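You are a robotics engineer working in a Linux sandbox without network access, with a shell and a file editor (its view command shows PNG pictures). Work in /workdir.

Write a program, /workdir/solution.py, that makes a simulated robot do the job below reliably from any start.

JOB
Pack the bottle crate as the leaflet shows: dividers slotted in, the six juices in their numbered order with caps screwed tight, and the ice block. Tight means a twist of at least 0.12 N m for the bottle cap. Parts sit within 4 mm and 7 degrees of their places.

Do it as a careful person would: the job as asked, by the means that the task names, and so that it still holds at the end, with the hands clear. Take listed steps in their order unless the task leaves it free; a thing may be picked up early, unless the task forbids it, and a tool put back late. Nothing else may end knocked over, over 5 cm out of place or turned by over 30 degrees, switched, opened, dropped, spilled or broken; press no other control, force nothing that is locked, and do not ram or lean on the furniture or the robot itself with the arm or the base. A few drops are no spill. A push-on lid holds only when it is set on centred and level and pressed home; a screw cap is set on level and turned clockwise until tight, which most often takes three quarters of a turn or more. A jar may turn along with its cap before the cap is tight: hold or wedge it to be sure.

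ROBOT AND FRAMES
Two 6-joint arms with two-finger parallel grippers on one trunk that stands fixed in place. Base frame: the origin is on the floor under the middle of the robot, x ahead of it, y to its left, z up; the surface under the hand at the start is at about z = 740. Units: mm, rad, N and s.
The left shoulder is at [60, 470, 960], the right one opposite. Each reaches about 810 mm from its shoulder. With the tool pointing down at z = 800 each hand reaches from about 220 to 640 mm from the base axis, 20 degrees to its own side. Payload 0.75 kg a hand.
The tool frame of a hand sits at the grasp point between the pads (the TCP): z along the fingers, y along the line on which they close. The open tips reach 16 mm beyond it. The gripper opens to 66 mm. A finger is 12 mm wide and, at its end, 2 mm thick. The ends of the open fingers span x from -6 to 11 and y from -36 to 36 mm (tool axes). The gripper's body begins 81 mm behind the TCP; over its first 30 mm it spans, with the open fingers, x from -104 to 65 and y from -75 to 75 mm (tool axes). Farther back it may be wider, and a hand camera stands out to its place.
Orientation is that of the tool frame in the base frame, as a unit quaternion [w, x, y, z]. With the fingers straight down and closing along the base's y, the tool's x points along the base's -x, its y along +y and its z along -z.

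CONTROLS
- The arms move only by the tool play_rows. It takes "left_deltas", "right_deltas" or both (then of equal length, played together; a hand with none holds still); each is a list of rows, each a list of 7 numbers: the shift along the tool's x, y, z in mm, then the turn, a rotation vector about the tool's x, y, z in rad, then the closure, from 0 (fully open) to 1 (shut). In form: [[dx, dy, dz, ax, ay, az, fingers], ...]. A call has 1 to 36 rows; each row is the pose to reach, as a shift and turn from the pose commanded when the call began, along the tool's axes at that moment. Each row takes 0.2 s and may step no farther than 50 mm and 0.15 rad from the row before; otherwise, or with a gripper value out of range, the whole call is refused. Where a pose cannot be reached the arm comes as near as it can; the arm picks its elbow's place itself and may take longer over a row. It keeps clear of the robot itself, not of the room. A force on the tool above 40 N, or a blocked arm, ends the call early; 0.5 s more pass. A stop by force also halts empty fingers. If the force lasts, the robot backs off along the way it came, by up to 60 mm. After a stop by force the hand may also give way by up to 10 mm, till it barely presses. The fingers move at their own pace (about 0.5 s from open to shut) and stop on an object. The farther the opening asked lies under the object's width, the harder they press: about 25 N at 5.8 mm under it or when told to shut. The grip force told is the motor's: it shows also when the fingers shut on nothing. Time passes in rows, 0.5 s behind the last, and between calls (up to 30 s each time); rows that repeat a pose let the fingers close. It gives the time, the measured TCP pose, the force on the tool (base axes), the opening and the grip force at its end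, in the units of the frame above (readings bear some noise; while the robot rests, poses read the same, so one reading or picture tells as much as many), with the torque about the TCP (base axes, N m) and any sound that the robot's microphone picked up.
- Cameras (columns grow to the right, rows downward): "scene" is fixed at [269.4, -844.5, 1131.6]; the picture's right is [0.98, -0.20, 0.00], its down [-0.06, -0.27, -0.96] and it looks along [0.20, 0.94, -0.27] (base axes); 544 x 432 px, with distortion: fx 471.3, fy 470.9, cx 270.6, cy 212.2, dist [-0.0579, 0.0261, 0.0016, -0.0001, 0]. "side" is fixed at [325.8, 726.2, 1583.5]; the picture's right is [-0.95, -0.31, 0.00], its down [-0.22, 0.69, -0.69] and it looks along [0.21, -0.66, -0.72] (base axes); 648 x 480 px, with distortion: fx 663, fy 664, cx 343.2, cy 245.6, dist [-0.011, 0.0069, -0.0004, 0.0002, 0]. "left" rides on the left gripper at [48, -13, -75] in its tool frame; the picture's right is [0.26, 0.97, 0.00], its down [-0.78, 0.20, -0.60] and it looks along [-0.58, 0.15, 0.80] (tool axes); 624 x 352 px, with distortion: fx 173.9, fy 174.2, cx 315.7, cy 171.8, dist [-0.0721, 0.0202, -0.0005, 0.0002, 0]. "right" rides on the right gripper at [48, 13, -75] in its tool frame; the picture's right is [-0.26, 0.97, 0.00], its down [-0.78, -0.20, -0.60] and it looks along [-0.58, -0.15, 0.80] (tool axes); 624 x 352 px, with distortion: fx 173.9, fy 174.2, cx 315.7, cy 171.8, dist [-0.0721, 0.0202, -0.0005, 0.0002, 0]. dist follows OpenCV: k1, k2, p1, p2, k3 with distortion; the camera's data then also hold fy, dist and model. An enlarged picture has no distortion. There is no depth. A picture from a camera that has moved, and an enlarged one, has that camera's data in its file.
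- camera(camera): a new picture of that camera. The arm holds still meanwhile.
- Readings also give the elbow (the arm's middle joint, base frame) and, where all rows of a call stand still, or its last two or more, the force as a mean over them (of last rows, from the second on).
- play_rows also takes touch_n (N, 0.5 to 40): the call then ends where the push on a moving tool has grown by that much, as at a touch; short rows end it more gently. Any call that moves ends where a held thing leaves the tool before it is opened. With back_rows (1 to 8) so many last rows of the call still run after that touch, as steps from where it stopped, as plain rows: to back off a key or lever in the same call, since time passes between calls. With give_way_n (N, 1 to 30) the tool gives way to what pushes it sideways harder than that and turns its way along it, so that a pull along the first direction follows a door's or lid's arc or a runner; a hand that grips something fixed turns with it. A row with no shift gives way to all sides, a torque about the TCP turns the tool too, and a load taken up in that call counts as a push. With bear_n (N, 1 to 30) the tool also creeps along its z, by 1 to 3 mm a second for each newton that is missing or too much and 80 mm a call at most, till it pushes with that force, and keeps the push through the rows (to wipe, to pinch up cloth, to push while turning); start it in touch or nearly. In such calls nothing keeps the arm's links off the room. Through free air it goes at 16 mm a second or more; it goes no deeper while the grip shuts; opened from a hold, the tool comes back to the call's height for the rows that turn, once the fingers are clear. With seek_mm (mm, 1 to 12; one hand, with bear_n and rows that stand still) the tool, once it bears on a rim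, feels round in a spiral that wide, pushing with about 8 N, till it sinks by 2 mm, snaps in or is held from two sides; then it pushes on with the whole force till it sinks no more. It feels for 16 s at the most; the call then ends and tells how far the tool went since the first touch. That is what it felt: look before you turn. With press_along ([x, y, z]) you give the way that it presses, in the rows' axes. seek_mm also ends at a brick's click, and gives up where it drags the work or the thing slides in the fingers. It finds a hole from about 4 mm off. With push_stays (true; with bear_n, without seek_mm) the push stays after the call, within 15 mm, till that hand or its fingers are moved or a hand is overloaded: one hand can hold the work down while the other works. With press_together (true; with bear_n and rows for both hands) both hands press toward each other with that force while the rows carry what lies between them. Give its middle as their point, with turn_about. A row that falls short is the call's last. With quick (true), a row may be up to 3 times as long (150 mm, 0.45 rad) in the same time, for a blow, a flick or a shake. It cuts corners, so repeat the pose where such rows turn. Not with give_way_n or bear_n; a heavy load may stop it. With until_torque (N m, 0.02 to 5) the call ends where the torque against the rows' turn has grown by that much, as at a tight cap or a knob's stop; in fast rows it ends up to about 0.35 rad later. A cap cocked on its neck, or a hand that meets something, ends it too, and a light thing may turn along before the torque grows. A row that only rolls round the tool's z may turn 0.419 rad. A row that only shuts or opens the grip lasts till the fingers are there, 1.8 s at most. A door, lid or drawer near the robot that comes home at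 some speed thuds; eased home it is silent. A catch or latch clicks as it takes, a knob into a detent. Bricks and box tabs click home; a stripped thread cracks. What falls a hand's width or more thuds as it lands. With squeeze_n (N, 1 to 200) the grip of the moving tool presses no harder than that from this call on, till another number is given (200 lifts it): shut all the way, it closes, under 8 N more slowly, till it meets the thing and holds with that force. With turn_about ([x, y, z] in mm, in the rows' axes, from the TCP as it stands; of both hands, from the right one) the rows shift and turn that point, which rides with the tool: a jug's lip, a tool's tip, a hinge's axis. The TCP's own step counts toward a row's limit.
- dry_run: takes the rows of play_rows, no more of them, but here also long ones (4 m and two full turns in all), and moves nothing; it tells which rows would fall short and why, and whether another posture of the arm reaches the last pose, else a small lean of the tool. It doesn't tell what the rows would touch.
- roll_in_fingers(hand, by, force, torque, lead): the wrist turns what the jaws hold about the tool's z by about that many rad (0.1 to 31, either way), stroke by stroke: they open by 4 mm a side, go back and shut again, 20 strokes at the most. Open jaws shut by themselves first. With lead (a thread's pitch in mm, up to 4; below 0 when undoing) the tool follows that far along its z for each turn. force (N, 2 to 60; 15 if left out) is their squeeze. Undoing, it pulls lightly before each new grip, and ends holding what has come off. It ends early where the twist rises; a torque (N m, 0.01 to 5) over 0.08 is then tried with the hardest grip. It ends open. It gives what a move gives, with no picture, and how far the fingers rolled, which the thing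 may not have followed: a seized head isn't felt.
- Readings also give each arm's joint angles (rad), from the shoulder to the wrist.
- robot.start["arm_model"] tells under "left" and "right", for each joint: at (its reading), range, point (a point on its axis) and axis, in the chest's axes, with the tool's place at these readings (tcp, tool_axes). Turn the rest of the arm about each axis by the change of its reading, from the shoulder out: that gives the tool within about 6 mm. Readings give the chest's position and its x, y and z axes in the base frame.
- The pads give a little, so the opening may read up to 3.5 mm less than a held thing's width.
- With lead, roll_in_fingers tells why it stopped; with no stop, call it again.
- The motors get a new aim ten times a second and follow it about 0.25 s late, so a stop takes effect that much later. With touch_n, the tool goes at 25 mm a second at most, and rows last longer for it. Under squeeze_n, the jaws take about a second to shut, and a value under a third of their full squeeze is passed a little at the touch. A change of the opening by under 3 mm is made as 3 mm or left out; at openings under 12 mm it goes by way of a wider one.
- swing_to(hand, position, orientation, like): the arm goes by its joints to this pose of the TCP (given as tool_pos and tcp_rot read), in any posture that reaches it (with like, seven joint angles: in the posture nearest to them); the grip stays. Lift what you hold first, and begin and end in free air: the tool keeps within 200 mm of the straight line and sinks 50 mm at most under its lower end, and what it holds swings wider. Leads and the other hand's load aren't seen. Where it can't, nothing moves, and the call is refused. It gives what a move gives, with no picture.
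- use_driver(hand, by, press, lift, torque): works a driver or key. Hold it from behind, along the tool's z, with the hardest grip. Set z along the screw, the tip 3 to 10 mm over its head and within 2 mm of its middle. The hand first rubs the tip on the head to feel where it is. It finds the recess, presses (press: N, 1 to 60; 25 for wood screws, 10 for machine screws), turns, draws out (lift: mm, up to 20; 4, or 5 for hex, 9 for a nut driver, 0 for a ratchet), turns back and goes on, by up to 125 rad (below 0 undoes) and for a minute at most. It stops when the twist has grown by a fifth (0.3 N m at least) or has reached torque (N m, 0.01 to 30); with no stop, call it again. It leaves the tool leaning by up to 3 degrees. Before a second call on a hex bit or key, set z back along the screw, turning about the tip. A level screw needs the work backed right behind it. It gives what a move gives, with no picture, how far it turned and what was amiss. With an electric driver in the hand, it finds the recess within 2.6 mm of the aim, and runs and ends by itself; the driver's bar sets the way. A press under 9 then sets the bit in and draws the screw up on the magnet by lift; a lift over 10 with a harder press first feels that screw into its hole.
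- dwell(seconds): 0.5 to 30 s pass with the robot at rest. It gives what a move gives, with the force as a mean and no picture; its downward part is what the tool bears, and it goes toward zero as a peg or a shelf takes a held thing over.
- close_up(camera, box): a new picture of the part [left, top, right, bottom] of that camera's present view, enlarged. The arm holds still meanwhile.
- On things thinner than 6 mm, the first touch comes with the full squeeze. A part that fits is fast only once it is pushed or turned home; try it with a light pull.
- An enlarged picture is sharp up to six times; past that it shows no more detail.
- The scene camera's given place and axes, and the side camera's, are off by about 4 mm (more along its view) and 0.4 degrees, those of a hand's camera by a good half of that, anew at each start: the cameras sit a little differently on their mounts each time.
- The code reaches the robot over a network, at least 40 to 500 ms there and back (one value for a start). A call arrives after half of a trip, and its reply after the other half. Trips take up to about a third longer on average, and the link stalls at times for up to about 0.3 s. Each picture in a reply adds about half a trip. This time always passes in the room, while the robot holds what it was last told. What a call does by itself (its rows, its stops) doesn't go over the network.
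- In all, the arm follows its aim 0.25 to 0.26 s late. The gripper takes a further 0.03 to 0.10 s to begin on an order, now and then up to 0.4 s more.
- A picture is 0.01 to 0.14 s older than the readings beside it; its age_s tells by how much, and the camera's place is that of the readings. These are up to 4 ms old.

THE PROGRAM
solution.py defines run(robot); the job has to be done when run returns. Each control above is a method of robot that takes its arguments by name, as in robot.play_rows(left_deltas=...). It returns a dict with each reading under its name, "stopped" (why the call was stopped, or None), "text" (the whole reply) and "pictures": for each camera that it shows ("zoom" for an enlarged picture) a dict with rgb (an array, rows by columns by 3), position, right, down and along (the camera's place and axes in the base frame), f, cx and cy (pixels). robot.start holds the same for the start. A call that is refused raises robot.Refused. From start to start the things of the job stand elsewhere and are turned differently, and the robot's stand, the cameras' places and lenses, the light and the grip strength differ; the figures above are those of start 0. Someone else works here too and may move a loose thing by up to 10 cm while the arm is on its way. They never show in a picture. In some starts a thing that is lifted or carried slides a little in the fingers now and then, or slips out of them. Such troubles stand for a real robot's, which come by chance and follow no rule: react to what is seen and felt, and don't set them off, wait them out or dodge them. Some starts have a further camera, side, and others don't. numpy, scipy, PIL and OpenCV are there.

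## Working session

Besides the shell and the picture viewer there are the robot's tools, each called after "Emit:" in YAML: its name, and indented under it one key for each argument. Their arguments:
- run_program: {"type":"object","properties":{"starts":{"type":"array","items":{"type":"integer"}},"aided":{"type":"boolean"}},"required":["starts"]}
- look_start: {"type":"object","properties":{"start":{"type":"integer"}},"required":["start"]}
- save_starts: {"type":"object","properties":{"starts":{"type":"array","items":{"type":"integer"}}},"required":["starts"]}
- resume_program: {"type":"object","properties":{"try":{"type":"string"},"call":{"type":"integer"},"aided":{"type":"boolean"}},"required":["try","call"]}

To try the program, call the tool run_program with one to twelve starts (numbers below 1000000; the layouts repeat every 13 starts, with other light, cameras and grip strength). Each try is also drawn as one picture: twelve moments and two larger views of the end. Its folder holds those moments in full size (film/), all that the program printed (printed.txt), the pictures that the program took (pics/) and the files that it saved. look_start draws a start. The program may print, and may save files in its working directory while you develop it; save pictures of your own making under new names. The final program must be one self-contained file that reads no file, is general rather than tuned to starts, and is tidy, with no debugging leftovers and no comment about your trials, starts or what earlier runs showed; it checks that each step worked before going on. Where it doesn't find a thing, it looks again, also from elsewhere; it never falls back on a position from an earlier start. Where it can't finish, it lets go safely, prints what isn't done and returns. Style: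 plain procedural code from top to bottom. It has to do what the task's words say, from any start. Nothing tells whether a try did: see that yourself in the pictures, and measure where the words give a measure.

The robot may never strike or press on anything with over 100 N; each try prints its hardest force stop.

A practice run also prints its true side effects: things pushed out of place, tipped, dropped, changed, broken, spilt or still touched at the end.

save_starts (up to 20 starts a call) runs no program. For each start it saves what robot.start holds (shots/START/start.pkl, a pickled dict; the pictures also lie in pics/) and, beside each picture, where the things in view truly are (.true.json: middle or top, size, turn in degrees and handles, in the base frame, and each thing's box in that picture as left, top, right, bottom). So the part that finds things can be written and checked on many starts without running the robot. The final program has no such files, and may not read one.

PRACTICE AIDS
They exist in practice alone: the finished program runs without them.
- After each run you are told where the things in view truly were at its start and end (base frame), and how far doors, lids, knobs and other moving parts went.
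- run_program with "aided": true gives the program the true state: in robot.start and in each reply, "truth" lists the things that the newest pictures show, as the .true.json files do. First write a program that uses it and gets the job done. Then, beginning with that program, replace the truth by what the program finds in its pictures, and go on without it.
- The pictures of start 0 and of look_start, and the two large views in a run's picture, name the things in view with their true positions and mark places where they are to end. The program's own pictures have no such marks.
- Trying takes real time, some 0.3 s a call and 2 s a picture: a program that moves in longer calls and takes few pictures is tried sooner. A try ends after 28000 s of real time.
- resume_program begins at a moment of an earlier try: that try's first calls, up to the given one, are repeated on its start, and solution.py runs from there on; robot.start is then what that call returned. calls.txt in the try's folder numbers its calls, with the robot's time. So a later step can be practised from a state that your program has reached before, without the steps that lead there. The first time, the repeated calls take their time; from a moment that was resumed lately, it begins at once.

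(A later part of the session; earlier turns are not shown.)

```bash
cd /workdir; wc -l src/*.py; cat src/pz_job.py
```

```text
   162 src/p1_base.py
   171 src/p2_shapes.py
   193 src/p3_fit.py
   216 src/p4_arm.py
   205 src/p5_plan.py
    78 src/p6_calibrate.py
   114 src/p7_find.py
   134 src/p8_survey.py
   238 src/pa_look.py
   166 src/pb_grip.py
   258 src/pc_hands.py
   595 src/pz_job.py
  2530 total
# ---------------------------------------------------------------- the steps of the job

RIM = HEIGHT["crate"] - FLOOR
RISE = {"long": RIM + 8, "short": RIM + 8, "bottle": 138.0, "ice": 142.0, "cap": 142.0}
SEARCH = ((0, 0, 0), (0, 0, 0), (0, 0, 0), (0, 1.3, 0), (0, -1.3, 0), (0, 0, 1), (0, 0, -1), (1.3, 0, 0), (-1.3, 0, 0))
AIM = {"long": 0.9, "short": 0.9, "bottle": 1.3, "ice": 1.3, "cap": 2.5}


def awkwardness(crate, slack=0.0):
    """How hard a crate in this pose is to pack; None if the hands can't do it."""
    divider_hand = nearest_hand(world["rack"]["T"][:3, 3])
    cells, ice = seat_places(crate, "bottle"), seat_places(crate, "ice")
    slots = [] if all(map(packed, DIVIDERS)) else seat_places(crate, "long") + seat_places(crate, "short")
    if (corners(dict(kind="crate", T=crate))[:, 0].min() < PLATFORM[0] + 35 - slack
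            or any(reach_to(nearest_hand(p), p) > UPRIGHT_REACH - 10 + slack for p in cells + ice)
            or any(reach_to(divider_hand, p) > UPRIGHT_REACH + slack for p in slots)):
        return None
    cost = sum(np.clip((reach_to(nearest_hand(world[name]["T"][:3, 3]), p) - 560) / 120, 0, 1.2) ** 2 for name, p in zip(BOTTLES, cells))
    able = {hand: sum(reach_to(hand, p) < UPRIGHT_REACH - 10 for p in cells) for hand in SIDE}
    return cost + 2 * sum(max(sum(nearest_hand(world[name]["T"][:3, 3]) == hand for name in CAPS) - able[hand], 0) for hand in SIDE)


def clear_and_slide(name, handle, options):
    """Slide a thing to the best of the goals, after setting aside what is in the way."""

    def examine(option):
        near = obstacles(swept(name, option["goal"]), around(name), 12)
        return None if near is None or gap_to_clutter(swept(name, option["goal"])) < 10 else 1.5 * len(near)

    for option in itertools.islice(best_first(options, examine), 15):
        goal = option["goal"]
        plan = with_room(name, lambda: plan_slide(name, handle, goal), goal if name == "crate" else world["crate"]["T"])
        if plan:
            return slide_thing(plan)
    raise Trouble(f"the {name} can't be brought within reach")


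def bring_crate_near():
    start = level(world["crate"]["T"])
    if awkwardness(start, 15 if packed("long") else 10) is not None:
        return
    options = []
    for x, y, _ in table_grid((380, 0), (100, 200), 20):
        for turn in np.radians([0, -15, 15, -30, 30, -45, 45, -60, 60]):
            goal = upright(x, y, TABLE, yaw_of(start) + turn)
            cost = awkwardness(goal)
            if cost is not None:
                options.append(dict(goal=goal, cost=cost + abs(turn) + norm(goal[:3, 3] - start[:3, 3]) / 200))
    clear_and_slide("crate", "crate", options)


def seats_for(name, seat):
    turns = {"bottle": 4, "cap": 12}.get(world[name]["kind"], 2)
    return [seat @ upright(0, 0, 0, 2 * PI * k / turns) for k in range(turns)]


def bring_rack_near():
    """Slide the rack till the dividers in it can be taken with the fingers square on them."""
    start, hand = level(world["rack"]["T"]), nearest_hand(world["rack"]["T"][:3, 3])
    inside = [thing for thing in world.values() if thing.get("base") == "rack"]
    world["rack"].setdefault("home", start)
    options = []
    for x, y, _ in table_grid(start[:2, 3], (180, 180), 12):
        for turn in np.radians([0, -12, 12, -24, 24]):
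            goal = upright(x, y, TABLE, yaw_of(start) + turn)
            far = goal @ max(inside, key=lambda thing: reach_to(hand, thing["T"][:3, 3]))["seat"]
            if 520 < reach_to(hand, far[:3, 3]) < 670:
                leans = [lean for lean in LEANS[:3] for heading in (0, PI)
                         if reach_to(hand, wrist_of(far @ pinch((0, 0, 48), heading, lean))) < REACH - 22]
                if leans:
                    options.append(dict(goal=goal, cost=norm(goal[:3, 3] - start[:3, 3]) / 60 + abs(turn) + 2 * leans[0]))
    clear_and_slide("rack", min(inside, key=lambda thing: reach_to(hand, thing["T"][:3, 3]))["name"], options)


def rack_displacement():
    """How far the rack stands from where it was taken, as a share of what is still tidy."""
    now, home = level(world["rack"]["T"]), world["rack"].get("home", level(world["rack"]["T"]))
    return max(norm(now[:3, 3] - home[:3, 3]) / 44, angle_between(now, home) / (26 * DEG))


def return_rack():
    for _ in range(2):
        rack, away = world["rack"], rack_displacement()
        plans = (plan_slide("rack", "rack", between(rack["home"], level(rack["T"]), share / away)) for share in (0.2, 0.45, 0.7, 0.85) if away > 1)
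        plan = next((plan for plan in plans if plan and not plan["obstacles"]), None)
        if plan:
            slide_thing(plan)


# ---------------------------------------------------------------- putting things in

def seat_pose(hand, base, seat):
    """Where the held thing is to be; a cap keeps the turn about its axis that it has."""
    T, held = world[base]["T"] @ seat, held_things()[0]
    return T @ upright(0, 0, 0, yaw_of(inv(T) @ held["T"])) if held["kind"] == "cap" else T


def off_seat(hand, base, seat):
    return inv(seat_pose(hand, base, seat)) @ held_things()[0]["T"]


def hold_at(hand, base, seat):
    return tool_for(hand, seat_pose(hand, base, seat))


def check_held(hand, base):
    for _ in range(2):
        if measure_held(hand, True, None if base == "crate" else base):
            return
        carry(hand, raised(tool(hand), 6), 6)
    raise Trouble(f"the {arms[hand]['held']} was not seen in the fingers")


def line_up(hand, base, seat, within):
    """Hold the thing at this seat in the air, by what both cameras see."""
    for _ in range(4):
        check_held(hand, base)
        D = off_seat(hand, base, seat)
        foot = corners(dict(held_things()[0], T=np.eye(4)))[::2]
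        error = np.abs(apply(D, foot) - foot).max(0)
        trace("line up", D[:3, 3], rotvec(D) / DEG)  #DBG
        if error[:2].max() < within and error[2] < 2 + within and angle_between(D, np.eye(4)) < within * 1.5 * DEG:
            return
        goal = hold_at(hand, base, seat)
        carry(hand, goal, 8)
        settle(hand, goal, 0.5 * within, 2)


def lower(hand, base, seat, step):
    """Bring the held thing to the seat; tells how far it stays above it."""
    goal = hold_at(hand, base, seat)
    carry(hand, goal, step, False)
    trace("lowered", seat[2, 3], tool(hand)[:3, 3] - goal[:3, 3], link["now"][hand + "_contact_force"])  #DBG
    return tool(hand)[2, 3] - goal[2, 3]


def foot_over(hand, seat):
    """The corners of the held thing's foot in the frame of this seat, as the cameras show them."""
    check_held(hand, "crate")
    foot = corners(dict(held_things()[0], T=off_seat(hand, "crate", seat)))[::2]
    trace("entered", foot[:, 2].max(), foot.mean(0), foot[:2].mean(0), foot[2:].mean(0))  #DBG
    return foot


def pass_rim(hand, seat):
    """Lower the held thing a little way into the crate; tells whether it got in, and along which way to try it next."""
    if arms[hand]["held"] not in DIVIDERS:
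        entry = raised(seat, RIM - 13)
        return lower(hand, "crate", entry, 5) <= 4 and foot_over(hand, entry)[:, 2].max() < 5, 0.0
    entry = raised(seat, RIM - 10)
    lower(hand, "crate", entry, 5)
    foot = foot_over(hand, entry)
    high, low = foot[foot[:, 2].argmax()], foot[foot[:, 2].argmin()]
    one_end_on_rim = high[2] > 7.8 and low[2] < high[2] - 3
    return high[2] < 4 and np.abs(foot[:, 1]).max() < 7, -np.sign(high[0]) * one_end_on_rim


def ease_down(hand, seat, drop):
    """Lower the held thing from below the rim to its seat in short steps; tells whether nothing held it up."""
    heights = np.linspace(RIM - 13, drop - 2, 4 if drop else 5)[1:]
    return all(lower(hand, "crate", raised(seat, height), 6) < 5 + max(2 - height, 0) / 2 for height in heights)


def enter(hand, plan):
    """Line the held thing up over its seat in the crate and ease it in; where it catches, try a little to each side."""
    kind, seat, along = world[plan["name"]]["kind"], plan["seat"], 0.0
    for x, y, turn in SEARCH:
        aim = seat @ upright(x + along, y, 0, turn * DEG)
        line_up(hand, "crate", raised(aim, RIM + 8), AIM[kind])
        arms[hand]["plan"]["entered"], way = pass_rim(hand, aim)
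        if arms[hand]["plan"]["entered"] and ease_down(hand, aim, plan["drop"]):
            return
        trace("CAUGHT", way)  #DBG
        arms[hand]["plan"]["entered"], along = False, np.clip(along + 1.2 * way, -3, 3)
        carry(hand, within_reach(hand, raised(tool(hand), RIM + 12 - off_seat(hand, "crate", seat)[2, 3])), 8, False)
    raise Trouble(f"the {plan['name']} does not go in")


def seat_error(hand, name, seat):
    """How a thing that was let go in the crate lies in the frame of its seat; None if it is not seen there."""
    thing = dict(world[name], slack=(2, 2, 6, 0.05, 0.05, 0.1))
    points = THING_BALLS[thing["kind"]][::2, :3]
    views = look_into_crate(hand, apply(thing["T"], points[points[:, 2] > 50]))
    guesses = [world["crate"]["T"] @ raised(seat, z) for z in (0, 6, 12)]
    thing = best_fit(views, thing, guesses, in_the_way(name), ((6, 5, 4, 3, 2.5),))
    refine_together(views, [thing])
    D = inv(world["crate"]["T"] @ seat) @ thing["T"]
    trace("seated", name, len(views), D[:3, 3], rotvec(D) / DEG, thing["score"], thing["count"], thing["spread"][:3], truth_error(thing))  #DBG
    return D if thing["score"] > 0.8 * GOOD[thing["kind"]] else None


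def plan_into_crate(name, seat):
    kind = world[name]["kind"]
    plan = plan_move(name, seats_for(name, world["crate"]["T"] @ seat), RISE[kind], 1.0 if name in DIVIDERS else 0.65, 36 if kind == "ice" else 0)
    return plan and dict(plan, seat=inv(world["crate"]["T"]) @ plan["goal"])


def note_packed(name, seat):
    world[name].update(base="crate", seat=seat)
    put_down(name, world["crate"]["T"] @ seat)


def press_home(hand, name, seat, error):
    """Push a divider or the ice block down with the shut fingers, near its higher end."""
    kind = world[name]["kind"]
    top = world["crate"]["T"] @ seat @ shift(-math.copysign(0.25 * HALF_LENGTH[kind], error[0, 2]), 0, HEIGHT[kind])
    things, rise = others_than(name), error[2, 3] + 15
    for lean, heading in itertools.product(LEANS[:3], np.radians([90, 270, 0, 180])):
        goal = top @ tool_at((0, 0, 0), heading, lean) @ shift(-FINGER_X, 0, -TIP)
        if strain(hand, (goal, raised(goal, rise + 45))) is not None and gap_to_things(coming_to(hand, goal, 0), things) > 1.5:
            set_fingers(hand, 0)
            travel(hand, raised(goal, rise + 45))
            slide(hand, raised(goal, rise), 15)
            settle(hand, raised(goal, rise))
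            slide(hand, raised(goal, -6), 4, False)
            slide(hand, raised(goal, rise + 45), 15)
            set_fingers(hand, OPENING)
            return


def put_in_crate(plan):
    name, hand, seat = plan["name"], plan["hand"], plan["seat"]
    kind = world[name]["kind"]
    travel(hand, hold_at(hand, "crate", raised(seat, RISE[kind])))
    if RISE[kind] > RIM + 8:
        line_up(hand, "crate", raised(seat, RISE[kind]), 4.0)
        lower(hand, "crate", raised(seat, RIM + 8), 15)
    enter(hand, plan)
    note_packed(let_go(hand, 6 if plan["drop"] else 10), seat)
    set_fingers(hand, OPENING)
    for _ in range(2):
        error = seat_error(hand, name, seat)
        if error is None or kind == "bottle" or error[2, 3] + HALF_LENGTH[kind] * abs(error[0, 2]) < 3.5:
            break
        trace("PRESS HOME", name)  #DBG
        press_home(hand, name, seat, error)


# ---------------------------------------------------------------- screwing caps on

CAP_ON, CAP_TIGHT, CAP_HOLD = 119.0, 115.5, 19.0
LEAD, THREAD = 0.47, 7.5
PRESS = 3.0
ROLL = 2.65
WRIST_STIFFNESS = 8.5
TIGHT = 0.28
WEDGED = 19.5 * DEG
HOOK = 18 * DEG


def roll_of(hand):
    """The wrist's angle, clockwise from above."""
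    return -SIDE[hand] * joints(hand)[5]


def twist(hand, angle, sink=0.0):
    """Push the tool so far down, then turn it clockwise; tells the torque against it."""
    aim = arms[hand]["aim"] @ shift(0, 0, sink)
    steps = int(abs(angle) / 0.39) + 1
    stopped = play(hand, ([aim] if sink else []) + [aim @ upright(0, 0, 0, angle * min(i + 1, steps) / steps) for i in range(steps + 1)])
    if stopped:
        raise Trouble(f"the {hand} hand was stopped while turning: {stopped}")
    lag = -SIDE[hand] * (inverse(hand, arms[hand]["aim"], np.inf)[5] - link["now"][hand + "_joint angles"][6])
    return (WRIST_STIFFNESS * lag + link["now"][hand + "_moment"][2]) / 2


def over_cap(hand, bottle, turned):
    """The tool's pose over the middle of the bottle's cell, at the height of a cap that was turned so far."""
    height = max(CAP_ON - LEAD * turned, CAP_TIGHT) + CAP_HOLD
    return tool_at(apply(world["crate"]["T"], (*CELLS[BOTTLES.index(bottle) + 1], FLOOR + height)), yaw_of(tool(hand) @ pose(rot_y(PI))))


def regrip(hand, bottle, turned):
    """With the fingers open round the cap, wind the wrist back and grip it."""
    set_fingers(hand, THICKNESS["cap"] + 12)
    settle(hand, over_cap(hand, bottle, turned), 2.0, 2)
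    twist(hand, -ROLL - roll_of(hand))
    settle(hand, over_cap(hand, bottle, turned), 1.0)
    trace("centred", tool(hand)[:3, 3] - over_cap(hand, bottle, turned)[:3, 3])  #DBG
    take_hold(hand, cap_of(bottle), THICKNESS["cap"])


def tighten(hand, bottle, turned):
    """Turn the cap till it is tight; tells by how much, or None if it never gets tight."""
    torques = [0.0]
    for _ in range(60):
        step = 0.1 if torques[-1] > 0.13 else 0.3 if 6.2 < turned < 12 else 1.05 if turned < 6.2 else 0.6
        if roll_of(hand) + step > ROLL + 0.1 or (turned < 6.2 and roll_of(hand) > ROLL - 0.6):
            regrip(hand, bottle, turned)
        torques.append(twist(hand, step, LEAD * step * (turned < THREAD)))
        turned += step
        if torques[-1] > TIGHT or min(torques[-4:]) > 0.19:
            trace("tight", turned, np.round(torques, 2).tolist(), "z", tool(hand)[2, 3], link["now"][hand + "_contact_force"])  #DBG
            return turned
    return None


def straighten(hand):
    """A bottle turns along with its cap till it wedges in its cell; turn it back. Tells whether the cap stayed tight."""
    square = roll_of(hand) - WEDGED
    torques = twist(hand, -0.5 * WEDGED - 0.04), twist(hand, square - roll_of(hand))
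    trace("straighten", np.round(torques, 2).tolist())  #DBG
    return min(torques) > -0.13


def cap_height(hand, bottle):
    """How high the cap sits on its bottle, as the cameras show it; None if they don't."""
    cap = dict(world[cap_of(bottle)], slack=(2, 2, 3, 0.01, 0.01, 0.01))
    views = look_into_crate(hand, apply(world[bottle]["T"], np.vstack([ring(24, (70, 90)), ring(CAP_RADIUS, (115, 135))])))
    standing = fit_standing(views, bottle, np.radians([0, -10, 10]))
    cap = best_fit(views, cap, [raised(standing["T"], CAP_TIGHT + z) for z in (0, 3)], in_the_way(cap["name"]), ((6, 5, 4, 3, 2.5),))
    refine_together(views, [standing, cap])
    height = (inv(standing["T"]) @ cap["T"])[2, 3]
    trace("capped", bottle, len(views), height, cap["score"], standing["score"], truth_error(cap), truth_error(standing), truth_error(world["crate"]))  #DBG
    return height if cap["score"] > 0.8 * GOOD["cap"] and standing["score"] > 0.8 * GOOD["bottle"] else None


def plan_cap(bottle, cap, hand):
    return plan_move(cap, seats_for(cap, raised(level(world[bottle]["T"], TABLE + FLOOR), CAP_ON)), 35, max_lean=0.01, hands=[hand])


def hook_over(hand, bottle):
    """Tip the cap, catch the neck with its low edge, level it about that edge and press it down."""
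    top = seat_pose(hand, bottle, shift(0, 0, HEIGHT["bottle"]))
    low = top[:3, :3].T @ tool(hand)[:3, 1] * (1, 1, 0)
    low *= math.copysign(1 / norm(low), top[:3, :3] @ low @ (SHOULDER[hand] - top[:3, 3]))
    axis = cross(np.array([0, 0, 1.0]), low)

    def edge_at(out, z, tilt):
        return tool_for(hand, top @ pose(rot(tilt * axis), (NECK_RADIUS + 1 + out) * low + (0, 0, z)) @ shift(*-(NECK_RADIUS + 1) * low))

    stages = [edge_at(4, 5, HOOK), edge_at(3.5, -3, HOOK), edge_at(-2.5, -4.5, HOOK), edge_at(-3.5, -6, 0.7 * HOOK), edge_at(-3, -7, 0.2 * HOOK),
              edge_at(0, CAP_ON - HEIGHT["bottle"] - PRESS, 0)]
    carry(hand, stages[0], 8)
    settle(hand, stages[0], 1.0, 2)
    for stage in stages[1:]:
        carry(hand, stage, 3, False)
        trace("stage", tool(hand)[:3, 3] - stage[:3, 3], "low", top[:3, :3] @ low)  #DBG
    trace("hooked", tool(hand)[:3, 3] - stages[-1][:3, 3], link["now"][hand + "_contact_force"])  #DBG
    if not measure_held(hand, True, bottle):
        return tool(hand)[2, 3] - stages[-1][2, 3] < PRESS + 2
    D = off_seat(hand, bottle, shift(0, 0, CAP_ON))
    trace("sits", D[:3, 3], tilt_of(D) / DEG)  #DBG
    return D[2, 3] < 4 and tilt_of(D) < 9 * DEG and norm(D[:2, 3]) < 6


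def wound_back(hand, T):
    """The tool's pose T, rolled so that the wrist has all its clockwise turn ahead."""
    return T @ upright(0, 0, 0, -ROLL + SIDE[hand] * inverse(hand, T, np.inf)[5])


def set_cap_on(plan, bottle):
    hand, cap, seat = plan["hand"], plan["name"], shift(0, 0, CAP_ON)
    pick(plan)
    travel(hand, wound_back(hand, tool_for(hand, raised(plan["goal"], 30))))
    for within in (AIM["cap"], 1.5, 1.5):
        line_up(hand, bottle, raised(seat, 22), within)
        if hook_over(hand, bottle):
            break
        trace("REHOOK")  #DBG
        carry(hand, hold_at(hand, bottle, raised(seat, 22)), 6, False)
    else:
        raise Trouble(f"the cap did not go on the {bottle}")
    arms[hand].update(held=None, grip=None)
    world[cap].update(base=bottle, seat=seat, T=world[bottle]["T"] @ seat, turned=0.6)
    twist(hand, 0.6)
    slide(hand, over_cap(hand, bottle, 2.0), free=False)


def grip_cap(hand, bottle, turned):
    """Come down on a cap that sits on its bottle and grip it."""
    set_fingers(hand, THICKNESS["cap"] + 12)
    slide(hand, over_cap(hand, bottle, turned), 10)
    regrip(hand, bottle, turned)


def screw_tight(hand, bottle):
    """Screw down the cap that the hand grips and leave the bottle square in its cell; in doubt, grip and try it again."""
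    cap = world[cap_of(bottle)]
    for attempt in range(3):
        turned = tighten(hand, bottle, cap["turned"])
        if turned is None:
            raise Trouble(f"the cap of the {bottle} does not get tight")
        sure = straighten(hand) and (turned > THREAD or turned < cap["turned"] + 1.2)
        cap.update(turned=turned, seat=shift(0, 0, CAP_TIGHT), T=raised(world[bottle]["T"], CAP_TIGHT))
        set_fingers(hand, THICKNESS["cap"] + 12)
        settle(hand, over_cap(hand, bottle, turned), 2.5, 1)
        slide(hand, within_reach(hand, raised(tool(hand), 45)), 15)
        set_fingers(hand, OPENING)
        height = cap_height(hand, bottle)
        if attempt == 2 or (sure and (attempt or (height is not None and height < CAP_TIGHT + 3))):
            break
        trace("RETIGHTEN", sure, height)  #DBG
        grip_cap(hand, bottle, turned)
    cap["tight"] = True


def go_back_to_cap(bottle):
    """Finish a cap that was set on but not seen to be tight."""
    hand, cap = nearest_hand(world[bottle]["T"][:3, 3]), world[cap_of(bottle)]
    travel(hand, wound_back(hand, tool_at(apply(cap["T"], (0, 0, CAP_HOLD + 45)))))
    look_into_crate(hand, corners(cap))
    grip_cap(hand, bottle, cap["turned"])
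    screw_tight(hand, bottle)


# ---------------------------------------------------------------- the job

def packed(name):
    return world.get(name, {}).get("base") == "crate"


def cap_of(bottle):
    return next((name for name, thing in world.items() if thing.get("base") == bottle), None)


def capped(bottle):
    return world.get(cap_of(bottle), {}).get("tight", False)


def take_for_crate(name, seat):
    """Pick a thing up for its seat; if no hand can do both in one go, bring the thing nearer first."""
    for last_try in (False, False, True):
        plan = with_room(name, lambda: plan_into_crate(name, seat), world["crate"]["T"])
        if plan or last_try:
            break
        if world[name].get("base") == "rack":
            bring_rack_near()
        else:
            set_aside(name, users_of(name, world["crate"]["T"]), world["crate"]["T"])
    if plan is None:
        raise Trouble(f"no hand can put the {name} in")
    pick(plan)
    return plan


def pack(name, seat):
    if not packed(name):
        put_in_crate(next((arm["plan"] for arm in arms.values() if arm["held"] == name), None) or take_for_crate(name, seat))
        checkpoint(name)  #DBG


def upright_hands(name):
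    """The hands that reach a thing with their fingers straight down."""
    place, reach = world[name]["T"][:3, 3], UPRIGHT_REACH + 12 * (name in CAPS)
    return [hand for hand in SIDE if reach_to(hand, place) < reach] or [nearest_hand(place)]


def cap_next_bottle():
    """Cap the bottle and take the cap that leave the most choice for the rest."""

    def effort(choice):
        bottle, cap, hand = choice
        far = reach_to(hand, world[cap]["T"][:3, 3])
        return (5 * (far > UPRIGHT_REACH + 12) + 5 * (hand not in upright_hands(cap))
                + len(upright_hands(bottle)) + 0.5 * len(upright_hands(cap)) + far / 1000)

    choices = sorted(((bottle, cap, hand) for bottle in BOTTLES if not cap_of(bottle) for hand in upright_hands(bottle)
                      for cap in CAPS if not world[cap].get("base")), key=effort)
    plans = ((plan_cap(*choice), choice) for choice in choices if effort(choice) < 5)
    bottle, cap, hand = next((choice for plan, choice in plans if plan and not plan["obstacles"]), choices[0])
    for last_try in (False, False, True):
        plan = with_room(cap, lambda: plan_cap(bottle, cap, hand), world["crate"]["T"])
        if plan or last_try:
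            break
        set_aside(cap, [hand], world["crate"]["T"])
    if plan is None:
        raise Trouble(f"no hand can cap the {bottle}")
    set_cap_on(plan, bottle)
    screw_tight(hand, bottle)
    checkpoint(cap)  #DBG


def pack_crate():
    """All the steps that are not done yet, in the leaflet's order."""
    bring_crate_near()
    if len(empty_hands()) == 2:
        free_the_shut_in(world["crate"]["T"])
    for name, seat in zip(DIVIDERS, SEATS["long"] + SEATS["short"]):
        pack(name, seat)
    for name, (x, y) in zip(BOTTLES, CELLS.values()):
        pack(name, shift(x, y, FLOOR))
    while not all(map(capped, BOTTLES)):
        loose = next((bottle for bottle in BOTTLES if cap_of(bottle) and not capped(bottle)), None)
        if loose:
            go_back_to_cap(loose)
        else:
            cap_next_bottle()
    pack("ice", SEATS["ice"][0])
    return_rack()


# ---------------------------------------------------------------- setbacks and the end

SETBACKS, REPEATS = 16, 4


def back_off(hand):
    """Take a hand clear of the things: upward with what it holds, else with opened fingers."""
    arm = arms[hand]
    if arm["held"] and not still_holds(hand):
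        held_things()
        world[arm["held"]]["lost"] = arm["plan"]
        arm.update(held=None, grip=None)
    if arm["held"]:
        foot = corners(held_things()[0])[:, 2].min()
        over_crate = gap_to_things(moved_balls(held_things()[0]["T"], THING_BALLS[held_things()[0]["kind"]]) * (1, 1, 0, 0) + (0, 0, TABLE, 0),
                                   [world["crate"]]) < 10
        clear = TABLE + (FLOOR + RISE[held_things()[0]["kind"]] if over_crate else LIFT)
        if foot < clear:
            slide(hand, within_reach(hand, raised(tool(hand), clear - foot)), 10)
        return
    if tool(hand)[2, 3] < TABLE + 180:
        set_fingers(hand, width(hand) + 10)
        slide(hand, within_reach(hand, backed(tool(hand))), 15)
    set_fingers(hand, OPENING)


def put_back(hand):
    """Stand what the hand holds where it was taken, or else on the nearest free spot."""
    arm, origin = arms[hand], arms[hand]["plan"]["origin"]
    name, kind = arm["held"], world[arm["held"]]["kind"]
    if name in CAPS:
        arm["grip"] = arm["plan"]["grip"]["T"]
    spots = sorted(table_grid(origin[:2, 3], (240, 240), 24), key=lambda spot: norm(spot - origin[:3, 3]))[1:]
    for goal in [origin] + [upright(*spot, yaw_of(origin)) for spot in spots]:
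        G, balls = tool_for(hand, goal), moved_balls(goal, THING_BALLS[kind])
        if strain(hand, (raised(G, -2), raised(G, 25))) is None or too_heavy(hand, shift(*0.03 * (SHOULDER[hand] - G[:3, 3])) @ G, name):
            continue
        room = min(gap_to_things(np.vstack([balls, coming_to(hand, G, width(hand) + 16)]), others_than()), gap_to_clutter(balls) + 15 * (goal is origin))
        free = room > (2 if goal is origin else 15)
        if free and find_way(hand, joints(hand), raised(G, 25), loaded_fingers(width(hand), kind, arm["grip"]), others_than()):
            set_down(hand, goal)
            set_fingers(hand, OPENING)
            return
    raise Trouble(f"there is no spot for the {name}")


def note_lost(name, plan):
    """A thing that left the fingers over its seat may have fallen into it; a divider else falls back into the rack."""
    hand, seat = plan["hand"], plan.get("seat")
    over_seat = seat is not None and norm((world["crate"]["T"] @ seat - world[name]["T"])[:2, 3]) < 15
    if over_seat and (plan.get("entered") or seat_error(hand, name, seat) is not None):
        note_packed(name, seat)
    elif name in DIVIDERS:
        world[name].update(base="rack", T=world["rack"]["T"] @ world[name]["seat"])


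def recover():
    """Free the hands, but for a divider that can't be stood on the table, and find all things anew."""
    for hand in SIDE:
        back_off(hand)
    for hand, arm in arms.items():
        if arm["held"] and arm["held"] not in DIVIDERS:
            put_back(hand)
    for name in list(world):
        if "lost" in world[name]:
            note_lost(name, world[name].pop("lost"))
    look_again()
    checkpoint("recovered")  #DBG


def finish():
    for hand in SIDE:
        try:
            back_off(hand)
            if arms[hand]["held"]:
                put_back(hand)
            travel(hand, resting_pose(hand))
        except Exception as trouble:
            print(f"The {hand} hand stays where it is: {trouble}.")
    undone = ([f"the {name} is not in the crate" for name in DIVIDERS + BOTTLES + ["ice"] if not packed(name)]
              + [f"the {name} has no tight cap" for name in BOTTLES if not capped(name)]
              + ["the rack is not back in its place"] * ("rack" in world and rack_displacement() > 1.1))
    print("Not done: " + "; ".join(undone) + "." if undone else "The crate is packed.")


def run(robot):
    connect(robot)
    setbacks = []
    while len(setbacks) < SETBACKS and not any(setbacks.count(text) >= REPEATS for text in setbacks):
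        try:
            if "crate" not in world:
                look_round()
                checkpoint("survey")  #DBG
            else:
                recover()
            pack_crate()
            break
        except Exception as trouble:
            setbacks.append(str(trouble))
            print(f"Setback: {trouble}.")
            trace("SETBACK", repr(trouble), [f.name + str(f.lineno) for f in _tb.extract_tb(trouble.__traceback__)][2:])  #DBG
            checkpoint("setback")  #DBG
    finish()
```

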